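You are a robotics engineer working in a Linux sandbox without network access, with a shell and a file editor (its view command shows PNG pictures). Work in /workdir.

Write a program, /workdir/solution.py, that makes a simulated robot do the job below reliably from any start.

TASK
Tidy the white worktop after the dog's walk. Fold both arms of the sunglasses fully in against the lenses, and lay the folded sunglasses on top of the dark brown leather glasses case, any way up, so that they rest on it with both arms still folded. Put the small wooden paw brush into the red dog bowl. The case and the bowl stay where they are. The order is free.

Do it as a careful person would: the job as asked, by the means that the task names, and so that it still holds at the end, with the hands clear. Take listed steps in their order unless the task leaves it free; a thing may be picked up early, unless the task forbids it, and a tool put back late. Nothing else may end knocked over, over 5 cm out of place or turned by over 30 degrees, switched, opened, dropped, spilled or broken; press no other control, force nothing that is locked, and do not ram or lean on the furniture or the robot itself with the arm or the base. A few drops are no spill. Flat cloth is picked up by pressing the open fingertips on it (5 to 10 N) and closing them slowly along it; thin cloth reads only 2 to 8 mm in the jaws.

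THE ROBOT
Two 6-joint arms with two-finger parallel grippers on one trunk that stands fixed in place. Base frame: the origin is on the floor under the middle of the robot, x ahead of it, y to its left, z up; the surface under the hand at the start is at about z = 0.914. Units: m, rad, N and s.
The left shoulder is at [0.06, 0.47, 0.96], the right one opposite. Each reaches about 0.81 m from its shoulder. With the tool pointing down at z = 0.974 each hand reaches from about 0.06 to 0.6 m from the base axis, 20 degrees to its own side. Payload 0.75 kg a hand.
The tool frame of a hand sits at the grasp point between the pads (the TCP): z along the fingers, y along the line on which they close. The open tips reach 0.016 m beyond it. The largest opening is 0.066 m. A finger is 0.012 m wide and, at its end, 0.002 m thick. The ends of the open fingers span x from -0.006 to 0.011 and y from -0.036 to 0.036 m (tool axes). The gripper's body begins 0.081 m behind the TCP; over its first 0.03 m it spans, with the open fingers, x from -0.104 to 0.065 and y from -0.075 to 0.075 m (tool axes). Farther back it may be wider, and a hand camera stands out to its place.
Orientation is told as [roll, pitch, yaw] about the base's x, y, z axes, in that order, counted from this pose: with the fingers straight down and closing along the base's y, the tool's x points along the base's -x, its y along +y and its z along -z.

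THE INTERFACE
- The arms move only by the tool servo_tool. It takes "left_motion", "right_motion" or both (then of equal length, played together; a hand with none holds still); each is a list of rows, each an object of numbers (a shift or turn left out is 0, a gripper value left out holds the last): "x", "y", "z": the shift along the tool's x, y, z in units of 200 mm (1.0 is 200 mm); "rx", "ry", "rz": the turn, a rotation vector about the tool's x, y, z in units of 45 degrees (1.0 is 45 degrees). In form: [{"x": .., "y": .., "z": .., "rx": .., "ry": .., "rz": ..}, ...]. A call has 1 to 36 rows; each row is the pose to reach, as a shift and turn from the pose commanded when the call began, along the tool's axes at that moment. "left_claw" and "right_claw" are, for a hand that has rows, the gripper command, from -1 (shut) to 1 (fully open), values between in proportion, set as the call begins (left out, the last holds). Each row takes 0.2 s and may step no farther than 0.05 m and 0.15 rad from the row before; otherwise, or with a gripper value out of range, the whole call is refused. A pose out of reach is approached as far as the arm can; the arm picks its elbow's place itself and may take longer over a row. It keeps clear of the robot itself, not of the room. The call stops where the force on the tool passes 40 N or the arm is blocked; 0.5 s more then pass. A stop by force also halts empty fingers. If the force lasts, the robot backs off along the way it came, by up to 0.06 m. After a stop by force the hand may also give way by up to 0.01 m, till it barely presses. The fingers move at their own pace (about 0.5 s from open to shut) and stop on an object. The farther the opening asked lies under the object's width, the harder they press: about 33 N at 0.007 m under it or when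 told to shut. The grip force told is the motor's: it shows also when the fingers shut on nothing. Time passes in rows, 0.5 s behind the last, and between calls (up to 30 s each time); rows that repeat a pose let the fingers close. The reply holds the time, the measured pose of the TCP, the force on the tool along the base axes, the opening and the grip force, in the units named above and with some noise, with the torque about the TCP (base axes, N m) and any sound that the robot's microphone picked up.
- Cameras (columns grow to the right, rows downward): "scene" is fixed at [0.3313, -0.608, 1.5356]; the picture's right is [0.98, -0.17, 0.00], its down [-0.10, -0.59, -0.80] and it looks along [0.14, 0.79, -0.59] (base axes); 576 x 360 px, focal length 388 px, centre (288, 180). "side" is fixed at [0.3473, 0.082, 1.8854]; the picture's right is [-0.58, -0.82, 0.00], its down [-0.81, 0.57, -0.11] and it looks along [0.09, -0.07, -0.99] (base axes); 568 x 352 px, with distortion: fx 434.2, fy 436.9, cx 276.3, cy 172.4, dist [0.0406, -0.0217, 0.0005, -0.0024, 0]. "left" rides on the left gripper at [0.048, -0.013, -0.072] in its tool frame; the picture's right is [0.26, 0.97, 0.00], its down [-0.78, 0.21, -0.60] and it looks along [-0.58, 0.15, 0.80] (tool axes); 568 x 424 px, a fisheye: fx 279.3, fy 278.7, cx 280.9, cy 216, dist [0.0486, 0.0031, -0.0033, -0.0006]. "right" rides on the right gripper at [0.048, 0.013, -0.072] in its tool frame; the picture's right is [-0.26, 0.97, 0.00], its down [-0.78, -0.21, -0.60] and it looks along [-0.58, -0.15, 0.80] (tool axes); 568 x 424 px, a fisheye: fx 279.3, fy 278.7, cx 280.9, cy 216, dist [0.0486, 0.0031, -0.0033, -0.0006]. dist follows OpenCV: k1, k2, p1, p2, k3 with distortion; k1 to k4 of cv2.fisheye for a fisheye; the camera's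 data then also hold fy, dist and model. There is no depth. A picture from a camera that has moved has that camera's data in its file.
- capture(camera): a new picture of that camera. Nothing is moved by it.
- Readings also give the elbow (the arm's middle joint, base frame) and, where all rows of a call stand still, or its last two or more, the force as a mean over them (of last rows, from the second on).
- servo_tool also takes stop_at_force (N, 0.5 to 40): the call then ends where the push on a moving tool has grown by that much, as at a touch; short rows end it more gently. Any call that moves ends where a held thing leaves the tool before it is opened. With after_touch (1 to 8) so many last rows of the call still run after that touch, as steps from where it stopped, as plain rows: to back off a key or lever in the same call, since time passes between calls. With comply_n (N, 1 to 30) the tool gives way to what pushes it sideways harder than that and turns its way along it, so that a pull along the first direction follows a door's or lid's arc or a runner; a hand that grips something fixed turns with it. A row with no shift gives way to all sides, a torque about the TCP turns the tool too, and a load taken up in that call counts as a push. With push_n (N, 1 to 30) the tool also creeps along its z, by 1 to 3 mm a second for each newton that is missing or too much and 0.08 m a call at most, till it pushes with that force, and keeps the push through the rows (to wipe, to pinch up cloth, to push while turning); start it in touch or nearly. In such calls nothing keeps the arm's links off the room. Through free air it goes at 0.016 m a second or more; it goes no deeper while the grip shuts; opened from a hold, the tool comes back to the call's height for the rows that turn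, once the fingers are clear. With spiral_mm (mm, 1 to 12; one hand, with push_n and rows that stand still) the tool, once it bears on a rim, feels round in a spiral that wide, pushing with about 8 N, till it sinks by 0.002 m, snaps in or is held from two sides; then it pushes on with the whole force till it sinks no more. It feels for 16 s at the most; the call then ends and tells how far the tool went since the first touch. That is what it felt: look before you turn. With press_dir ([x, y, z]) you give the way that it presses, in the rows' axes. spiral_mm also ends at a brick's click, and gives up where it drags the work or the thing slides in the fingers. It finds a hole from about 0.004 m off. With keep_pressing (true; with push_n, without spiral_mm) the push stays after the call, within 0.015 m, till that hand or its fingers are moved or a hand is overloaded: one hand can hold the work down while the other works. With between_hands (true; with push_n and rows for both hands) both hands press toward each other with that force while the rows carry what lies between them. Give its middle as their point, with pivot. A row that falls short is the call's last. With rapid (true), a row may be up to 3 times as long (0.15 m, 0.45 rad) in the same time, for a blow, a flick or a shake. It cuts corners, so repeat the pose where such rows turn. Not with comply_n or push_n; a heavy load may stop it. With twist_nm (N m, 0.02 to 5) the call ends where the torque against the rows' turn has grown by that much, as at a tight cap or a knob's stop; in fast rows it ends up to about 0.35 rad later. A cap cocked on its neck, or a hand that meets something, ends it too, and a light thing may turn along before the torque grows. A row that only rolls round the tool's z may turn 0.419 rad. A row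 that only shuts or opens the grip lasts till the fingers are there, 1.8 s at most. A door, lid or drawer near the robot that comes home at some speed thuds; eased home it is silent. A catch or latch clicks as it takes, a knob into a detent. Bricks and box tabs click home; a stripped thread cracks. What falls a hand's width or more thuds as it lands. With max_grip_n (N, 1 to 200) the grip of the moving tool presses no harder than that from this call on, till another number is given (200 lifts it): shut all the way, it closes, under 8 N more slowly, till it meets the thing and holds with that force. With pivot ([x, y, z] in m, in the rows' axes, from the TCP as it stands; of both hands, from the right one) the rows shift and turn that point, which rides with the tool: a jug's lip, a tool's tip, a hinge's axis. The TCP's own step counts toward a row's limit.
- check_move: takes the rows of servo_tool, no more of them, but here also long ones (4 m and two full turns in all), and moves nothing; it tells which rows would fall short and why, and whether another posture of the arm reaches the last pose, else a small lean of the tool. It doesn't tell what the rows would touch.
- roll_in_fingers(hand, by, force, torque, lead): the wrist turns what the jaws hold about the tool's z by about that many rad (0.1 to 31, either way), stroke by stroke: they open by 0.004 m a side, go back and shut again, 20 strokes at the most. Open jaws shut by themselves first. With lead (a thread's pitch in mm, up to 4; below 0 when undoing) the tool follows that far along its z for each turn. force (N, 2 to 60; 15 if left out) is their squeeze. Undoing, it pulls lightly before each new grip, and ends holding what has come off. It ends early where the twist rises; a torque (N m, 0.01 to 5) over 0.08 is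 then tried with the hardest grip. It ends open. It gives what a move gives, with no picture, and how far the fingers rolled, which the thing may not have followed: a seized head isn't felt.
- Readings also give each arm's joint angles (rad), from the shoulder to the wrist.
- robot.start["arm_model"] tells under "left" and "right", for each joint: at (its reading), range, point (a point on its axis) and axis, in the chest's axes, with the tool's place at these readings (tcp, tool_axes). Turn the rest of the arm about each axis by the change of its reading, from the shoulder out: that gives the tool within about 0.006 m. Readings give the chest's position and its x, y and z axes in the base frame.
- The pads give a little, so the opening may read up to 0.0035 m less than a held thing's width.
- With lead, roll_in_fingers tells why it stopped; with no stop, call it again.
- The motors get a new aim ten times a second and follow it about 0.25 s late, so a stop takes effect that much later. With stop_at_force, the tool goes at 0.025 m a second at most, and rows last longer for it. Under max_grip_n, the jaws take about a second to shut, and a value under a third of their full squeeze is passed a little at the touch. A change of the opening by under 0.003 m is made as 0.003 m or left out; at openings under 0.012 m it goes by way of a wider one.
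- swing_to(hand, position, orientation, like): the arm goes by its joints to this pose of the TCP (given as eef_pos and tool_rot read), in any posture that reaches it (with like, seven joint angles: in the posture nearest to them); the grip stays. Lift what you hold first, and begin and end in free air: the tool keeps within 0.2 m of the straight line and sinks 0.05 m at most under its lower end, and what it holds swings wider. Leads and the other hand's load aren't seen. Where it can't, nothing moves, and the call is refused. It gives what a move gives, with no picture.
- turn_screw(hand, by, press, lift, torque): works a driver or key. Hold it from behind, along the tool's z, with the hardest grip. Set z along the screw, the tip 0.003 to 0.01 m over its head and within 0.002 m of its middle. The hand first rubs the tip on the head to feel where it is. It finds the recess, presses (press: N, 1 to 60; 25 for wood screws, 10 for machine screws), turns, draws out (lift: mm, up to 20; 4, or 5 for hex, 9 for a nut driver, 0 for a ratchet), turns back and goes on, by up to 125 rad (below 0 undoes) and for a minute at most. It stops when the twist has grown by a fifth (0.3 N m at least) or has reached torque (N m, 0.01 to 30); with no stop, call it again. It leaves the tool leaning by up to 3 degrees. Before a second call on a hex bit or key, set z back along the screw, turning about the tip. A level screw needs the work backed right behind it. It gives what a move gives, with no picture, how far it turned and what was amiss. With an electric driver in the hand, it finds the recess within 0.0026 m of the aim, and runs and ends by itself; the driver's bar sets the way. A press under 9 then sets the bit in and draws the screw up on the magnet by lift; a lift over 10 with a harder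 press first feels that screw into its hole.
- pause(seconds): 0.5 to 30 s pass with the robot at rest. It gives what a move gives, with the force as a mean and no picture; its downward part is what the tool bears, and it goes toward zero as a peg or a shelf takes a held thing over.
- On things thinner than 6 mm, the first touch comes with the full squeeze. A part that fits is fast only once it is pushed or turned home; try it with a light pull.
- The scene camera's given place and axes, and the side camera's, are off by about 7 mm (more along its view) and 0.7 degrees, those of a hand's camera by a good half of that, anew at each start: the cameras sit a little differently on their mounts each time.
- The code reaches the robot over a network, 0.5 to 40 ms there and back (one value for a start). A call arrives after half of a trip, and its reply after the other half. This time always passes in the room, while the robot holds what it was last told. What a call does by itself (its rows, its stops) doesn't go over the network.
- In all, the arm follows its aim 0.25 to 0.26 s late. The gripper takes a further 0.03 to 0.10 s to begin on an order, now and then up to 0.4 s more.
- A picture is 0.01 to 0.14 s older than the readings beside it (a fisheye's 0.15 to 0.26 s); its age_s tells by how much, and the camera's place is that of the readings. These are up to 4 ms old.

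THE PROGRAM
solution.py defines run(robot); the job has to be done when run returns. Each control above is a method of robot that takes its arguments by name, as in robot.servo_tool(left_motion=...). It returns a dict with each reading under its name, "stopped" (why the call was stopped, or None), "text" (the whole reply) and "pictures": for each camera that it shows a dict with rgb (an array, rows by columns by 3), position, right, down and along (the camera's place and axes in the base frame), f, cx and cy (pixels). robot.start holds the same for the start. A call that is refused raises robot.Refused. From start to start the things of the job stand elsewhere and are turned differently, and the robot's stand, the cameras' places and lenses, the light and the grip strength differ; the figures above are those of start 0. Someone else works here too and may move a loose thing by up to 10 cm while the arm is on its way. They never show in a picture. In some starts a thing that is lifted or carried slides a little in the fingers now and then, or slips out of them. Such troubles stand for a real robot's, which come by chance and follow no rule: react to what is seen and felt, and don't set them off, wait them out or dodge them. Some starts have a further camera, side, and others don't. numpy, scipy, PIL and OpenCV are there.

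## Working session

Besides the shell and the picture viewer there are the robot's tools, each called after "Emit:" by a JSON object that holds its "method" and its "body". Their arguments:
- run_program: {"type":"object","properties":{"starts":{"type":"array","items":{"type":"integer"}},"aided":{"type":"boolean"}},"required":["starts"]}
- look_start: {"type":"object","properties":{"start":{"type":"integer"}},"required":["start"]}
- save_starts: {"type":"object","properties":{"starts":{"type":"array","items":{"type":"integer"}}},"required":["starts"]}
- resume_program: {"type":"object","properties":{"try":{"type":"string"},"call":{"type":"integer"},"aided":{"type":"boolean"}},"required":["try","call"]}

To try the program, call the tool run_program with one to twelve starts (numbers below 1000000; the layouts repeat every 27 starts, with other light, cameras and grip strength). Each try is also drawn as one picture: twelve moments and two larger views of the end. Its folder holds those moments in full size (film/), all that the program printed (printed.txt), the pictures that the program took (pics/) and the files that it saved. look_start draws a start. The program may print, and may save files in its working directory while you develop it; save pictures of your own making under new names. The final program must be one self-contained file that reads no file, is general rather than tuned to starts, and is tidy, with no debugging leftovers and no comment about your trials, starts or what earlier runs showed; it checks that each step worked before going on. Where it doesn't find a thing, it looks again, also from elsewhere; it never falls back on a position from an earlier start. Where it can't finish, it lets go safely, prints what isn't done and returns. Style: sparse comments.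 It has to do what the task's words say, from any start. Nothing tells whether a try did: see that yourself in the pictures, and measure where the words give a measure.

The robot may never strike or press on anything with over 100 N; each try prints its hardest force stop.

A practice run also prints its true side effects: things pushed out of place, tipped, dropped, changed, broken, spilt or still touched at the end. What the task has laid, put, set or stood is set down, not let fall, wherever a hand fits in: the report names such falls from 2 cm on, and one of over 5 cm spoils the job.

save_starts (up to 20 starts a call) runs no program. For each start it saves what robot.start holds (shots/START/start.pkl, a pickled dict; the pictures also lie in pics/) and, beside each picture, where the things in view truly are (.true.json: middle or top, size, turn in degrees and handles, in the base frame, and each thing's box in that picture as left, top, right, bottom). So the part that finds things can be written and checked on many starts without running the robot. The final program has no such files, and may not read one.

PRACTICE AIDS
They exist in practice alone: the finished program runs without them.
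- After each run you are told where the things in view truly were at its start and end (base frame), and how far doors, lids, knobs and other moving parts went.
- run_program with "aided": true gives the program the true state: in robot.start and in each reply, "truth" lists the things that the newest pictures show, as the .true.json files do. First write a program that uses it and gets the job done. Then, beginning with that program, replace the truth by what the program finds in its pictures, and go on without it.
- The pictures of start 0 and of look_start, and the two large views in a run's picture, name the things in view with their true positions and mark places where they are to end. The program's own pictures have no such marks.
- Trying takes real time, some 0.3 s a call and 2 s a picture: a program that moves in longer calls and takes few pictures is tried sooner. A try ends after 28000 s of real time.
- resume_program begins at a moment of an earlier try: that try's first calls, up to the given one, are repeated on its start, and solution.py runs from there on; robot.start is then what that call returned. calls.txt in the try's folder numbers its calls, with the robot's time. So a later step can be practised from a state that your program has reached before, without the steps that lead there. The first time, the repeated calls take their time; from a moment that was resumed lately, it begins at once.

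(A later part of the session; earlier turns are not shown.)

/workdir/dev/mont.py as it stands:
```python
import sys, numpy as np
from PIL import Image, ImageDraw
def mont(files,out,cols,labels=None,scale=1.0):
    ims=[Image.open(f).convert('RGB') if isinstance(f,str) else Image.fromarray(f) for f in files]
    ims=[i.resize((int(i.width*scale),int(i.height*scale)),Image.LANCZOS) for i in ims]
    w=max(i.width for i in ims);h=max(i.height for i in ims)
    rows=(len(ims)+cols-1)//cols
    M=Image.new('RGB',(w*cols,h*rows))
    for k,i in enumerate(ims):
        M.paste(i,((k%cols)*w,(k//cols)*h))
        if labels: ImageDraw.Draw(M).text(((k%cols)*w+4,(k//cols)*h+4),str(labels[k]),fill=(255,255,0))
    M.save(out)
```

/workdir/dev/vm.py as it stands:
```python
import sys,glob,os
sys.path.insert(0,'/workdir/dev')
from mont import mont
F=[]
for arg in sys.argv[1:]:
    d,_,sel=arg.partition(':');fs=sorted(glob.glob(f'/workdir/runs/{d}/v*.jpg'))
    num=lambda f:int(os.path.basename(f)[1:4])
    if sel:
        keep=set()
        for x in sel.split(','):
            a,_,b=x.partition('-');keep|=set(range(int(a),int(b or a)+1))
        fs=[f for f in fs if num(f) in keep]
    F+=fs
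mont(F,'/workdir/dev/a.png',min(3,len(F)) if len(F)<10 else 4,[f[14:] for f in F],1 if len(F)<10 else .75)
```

```bash
cd /workdir && head -42 runs/012_start6/printed.txt; python dev/vm.py 012_start6:0-37
```

```text
  2 follow right [ 251. -469. 1030.] lag [ 1.2  0.7 -0.1] t 5.3
  4 follow left [ 251.  468. 1030.] lag [ 0.7 -1.7 -0.1] t 10.3
  5 look scene | bowl | sungl [489 -83 914] y2 t0 f[0. 0.] [0. 0.] | case | paw b [483  53 914] y89 t0 | missed []
  6 look side | bowl | sungl [485 -78 914] y2 t0 f[0. 0.] [0. 0.] | case | paw b [480  58 914] y89 t0 | missed []
  7 follow right [ 445.  -78. 1020.] lag [-1.2 -0.3 13.5] t 16.4
  8 look right | sungl [483 -75 914] y2 t0 f[-0. -1.] [0.37 0.37] | paw b [477  61 914] y89 t0 | missed []
  9 grip (0.0,) 0.0 22.7
  10 follow right [476.  27. 993.] lag [ 0.1 -0.4  2.3] t 21.0
  11 look right | sungl [481 -75 914] y2 t0 f[-0. -1.] [0.04 0.  ] | paw b [476  61 914] y89 t0 | missed []
  12 follow right [478. -75. 944.] lag [0.7 0.9 1.5] t 27.3
  13 settle [-0.1  0.1  1.5] [11.7, 17.0, -3.4]
  14 follow right [467. -79. 984.] lag [-0.1 -0.4  1.3] t 30.3
  15 follow right [ 442.  -75. 1008.] lag [-0.8  0.2  1.7] t 32.6
  16 grip (0.066,) 0.0656 0.1
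  17 look right | sungl [482 -76 914] y2 t0 f[87. -1.] [0.78 0.29] | paw b [476  61 914] y89 t0 | missed []
l87.0 r0.0 G [0.479, -0.08, 0.917] -88.0 89
  18 grip (0.0,) 0.0 23.6
  19 follow right [ 483. -182.  982.] lag [ 0.1 -0.2  0.2] t 38.7
  20 look right | sungl [483 -77 914] y2 t0 f[87. -1.] [0.29 0.04] | missed []
  21 follow right [480. -78. 951.] lag [-0.1  0.4  1.6] t 44.9
  22 settle [-0.2  0.4 -0.3] [1.9, 4.7, 5.6]
  23 follow right [471. -79. 994.] lag [-0.7 -0.1  3. ] t 47.9
  24 follow right [ 445.  -84. 1008.] lag [-0.3 -0.1  1.7] t 50.1
  25 grip (0.066,) 0.0659 0.0
  26 look right | sungl [549 -85 914] y-29 t0 f[88.  0.] [0.58 0.04] | paw b [477  60 914] y89 t0 | missed []
l87.0 r0.0 G [0.545, -0.09, 0.917] -119.0 89
  27 follow right [ 252. -471. 1029.] lag [ 0.2  0.7 -1.3] t 58.2
  28 follow left [ 517.  257. 1067.] lag [-2.   1.   0.2] t 62.3
  29 look left | bowl | paw b [476  61 914] y89 t0 | missed ['sunglasses']
  30 follow left [ 455.   82. 1010.] lag [-0.3 -0.3  0.5] t 65.3
  31 look left | bowl | sungl [548 -85 914] y-29 t0 f[88.  0.] [0.5 0. ] | paw b [476  61 914] y89 t0 | missed []
  32 follow left [ 476.   78. 1004.] lag [-0.1  0.4  1.9] t 69.2
  33 look left | sungl [548 -85 914] y-28 t0 f[87.  1.] [0.33 0.99] | paw b [476  61 914] y89 t0 | missed ['glasses case']
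  34 follow left [475.  70. 980.] lag [-1.2 -0.7  1.6] t 71.3
  36 settle [ 0.5  0.2 -0.3] [-19.9, 16.0, -7.2]
  37 look left | sungl [548 -85 914] y-28 t0 f[87.  1.] [0.33 0.99] | paw b [476  61 914] y89 t0 | missed ['glasses case']
  38 follow left [477.  67. 968.] lag [0.7 0.1 1.3] t 75.0
  41 settle [-0.7 -0.2 -0.4] [25.4, -21.1, 4.5]
  42 follow left [476.  61. 942.] lag [-0.   0.8 -3.3] t 80.0
  43 grip (0.0,) 0.0348 33.0
  44 follow left [475.  61. 957.] lag [-0.6  0.1 -3.5] t 83.2
  45 look left | paw b [475  61 930] y89 t0 | sungl [548 -84 914] y-28 t0 f[86.  2.] [0.41 0.78] | missed ['glasses case']
```

View /workdir/dev/a.png

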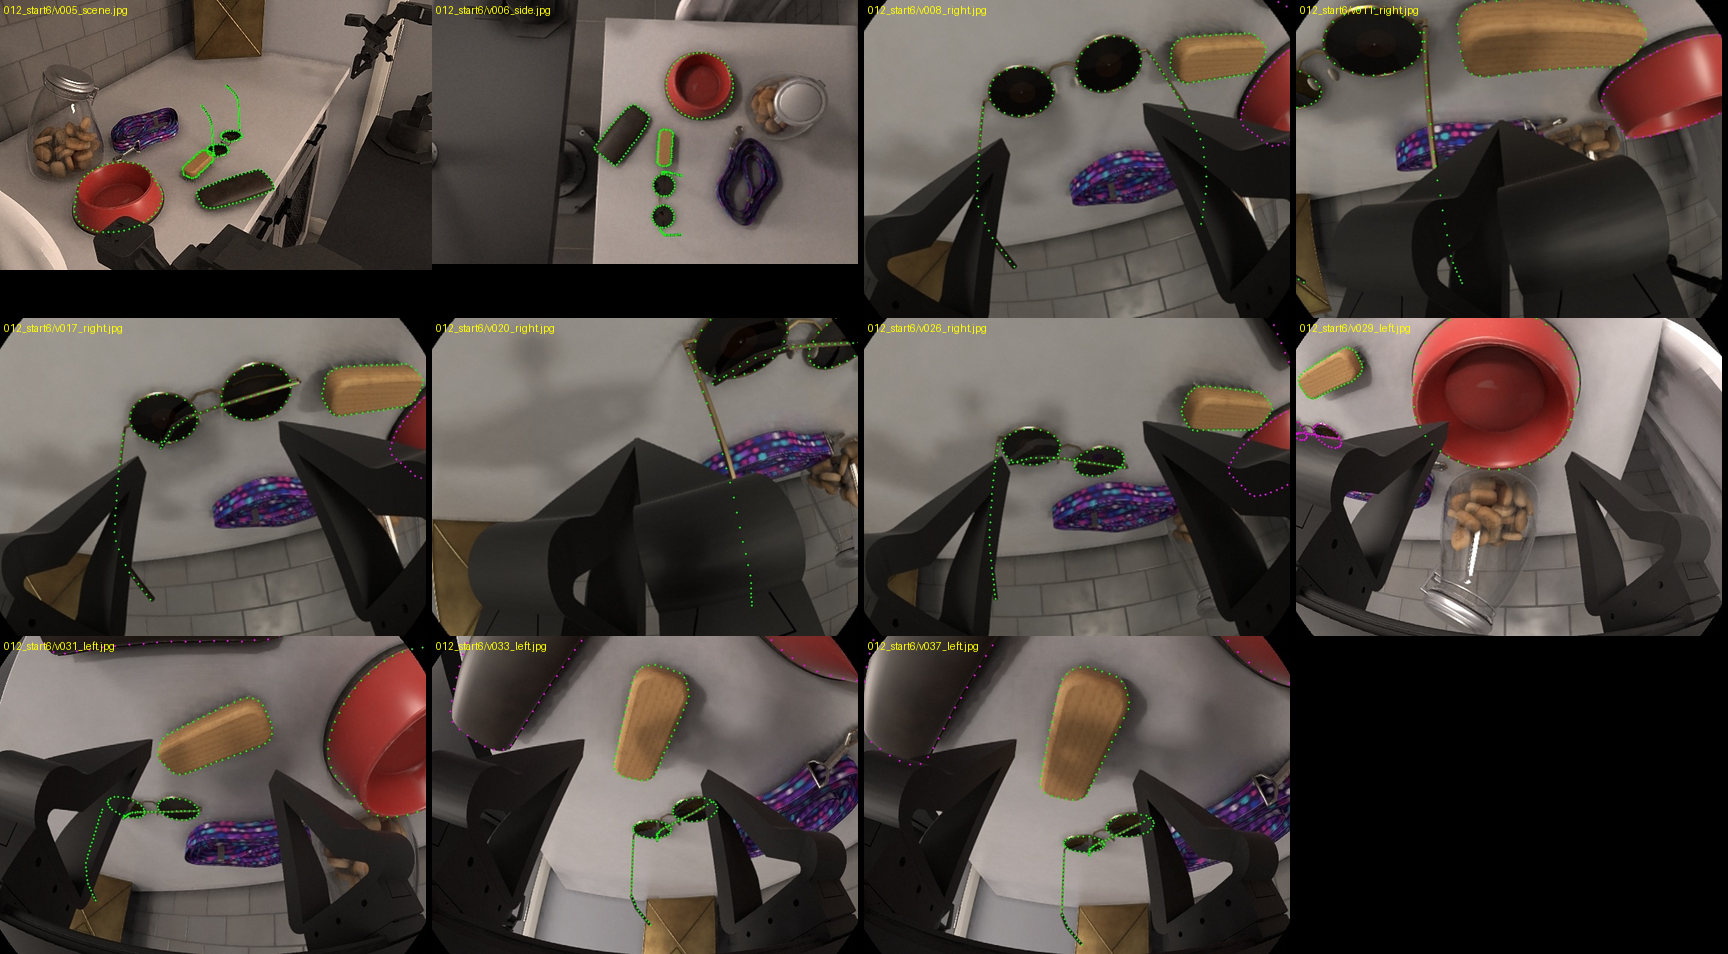

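```bash
cd /workdir && python dev/vm.py 012_start6:45-69; cat > dev/tr.py <<'EOF'
import sys,pickle,numpy as np
L=pickle.load(open(f'/workdir/runs/{sys.argv[1]}/log.pkl','rb'))
last={}
for i,(n,k,r) in enumerate(L):
    for t in r.get('truth',[]) or []:
        if t['name'] in('pair of sunglasses','leather glasses case','paw brush','dog food bowl','left sunglasses arm','right sunglasses arm'):
            v=(t['now'],) if 'arm' in t['name'] else (t['centre'],t.get('yaw'),t.get('tilt'))
            if last.get(t['name'])!=v: print(i,n,t['name'],v)
            last[t['name']]=v
EOF
python dev/tr.py 012_start6
```

```text
0 start left sunglasses arm (0.0,)
0 start right sunglasses arm (0.0,)
0 start pair of sunglasses ([0.48, -0.079, 0.917], -88.0, 89)
0 start leather glasses case ([0.362, 0.086, 0.93], 56.0, 0)
0 start paw brush ([0.474, 0.057, 0.931], -91.0, 0)
0 start dog food bowl ([0.56, 0.233, 0.941], -88.0, 0)
12 servo_tool left sunglasses arm (87.0,)
12 servo_tool pair of sunglasses ([0.48, -0.08, 0.917], -89.0, 89)
13 servo_tool pair of sunglasses ([0.479, -0.08, 0.917], -88.0, 89)
21 servo_tool pair of sunglasses ([0.545, -0.09, 0.917], -119.0, 89)
43 servo_tool paw brush ([0.474, 0.056, 0.931], -91.0, 0)
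44 servo_tool paw brush ([0.473, 0.057, 0.947], -91.0, 0)
46 servo_tool paw brush ([0.562, 0.232, 1.008], -90.0, 1)
46 servo_tool dog food bowl ([0.562, 0.239, 0.941], -88.0, 0)
48 servo_tool paw brush ([0.559, 0.232, 0.949], -90.0, 0)
50 servo_tool paw brush ([0.56, 0.233, 0.941], -75.0, 1)
51 servo_tool paw brush ([0.56, 0.233, 0.941], -75.0, 0)
64 servo_tool right sunglasses arm (63.2,)
64 servo_tool pair of sunglasses ([0.53, -0.122, 0.975], -121.0, 89)
65 servo_tool right sunglasses arm (62.4,)
65 servo_tool pair of sunglasses ([0.53, -0.122, 0.974], -121.0, 89)
66 servo_tool right sunglasses arm (62.3,)
68 servo_tool right sunglasses arm (62.4,)
```

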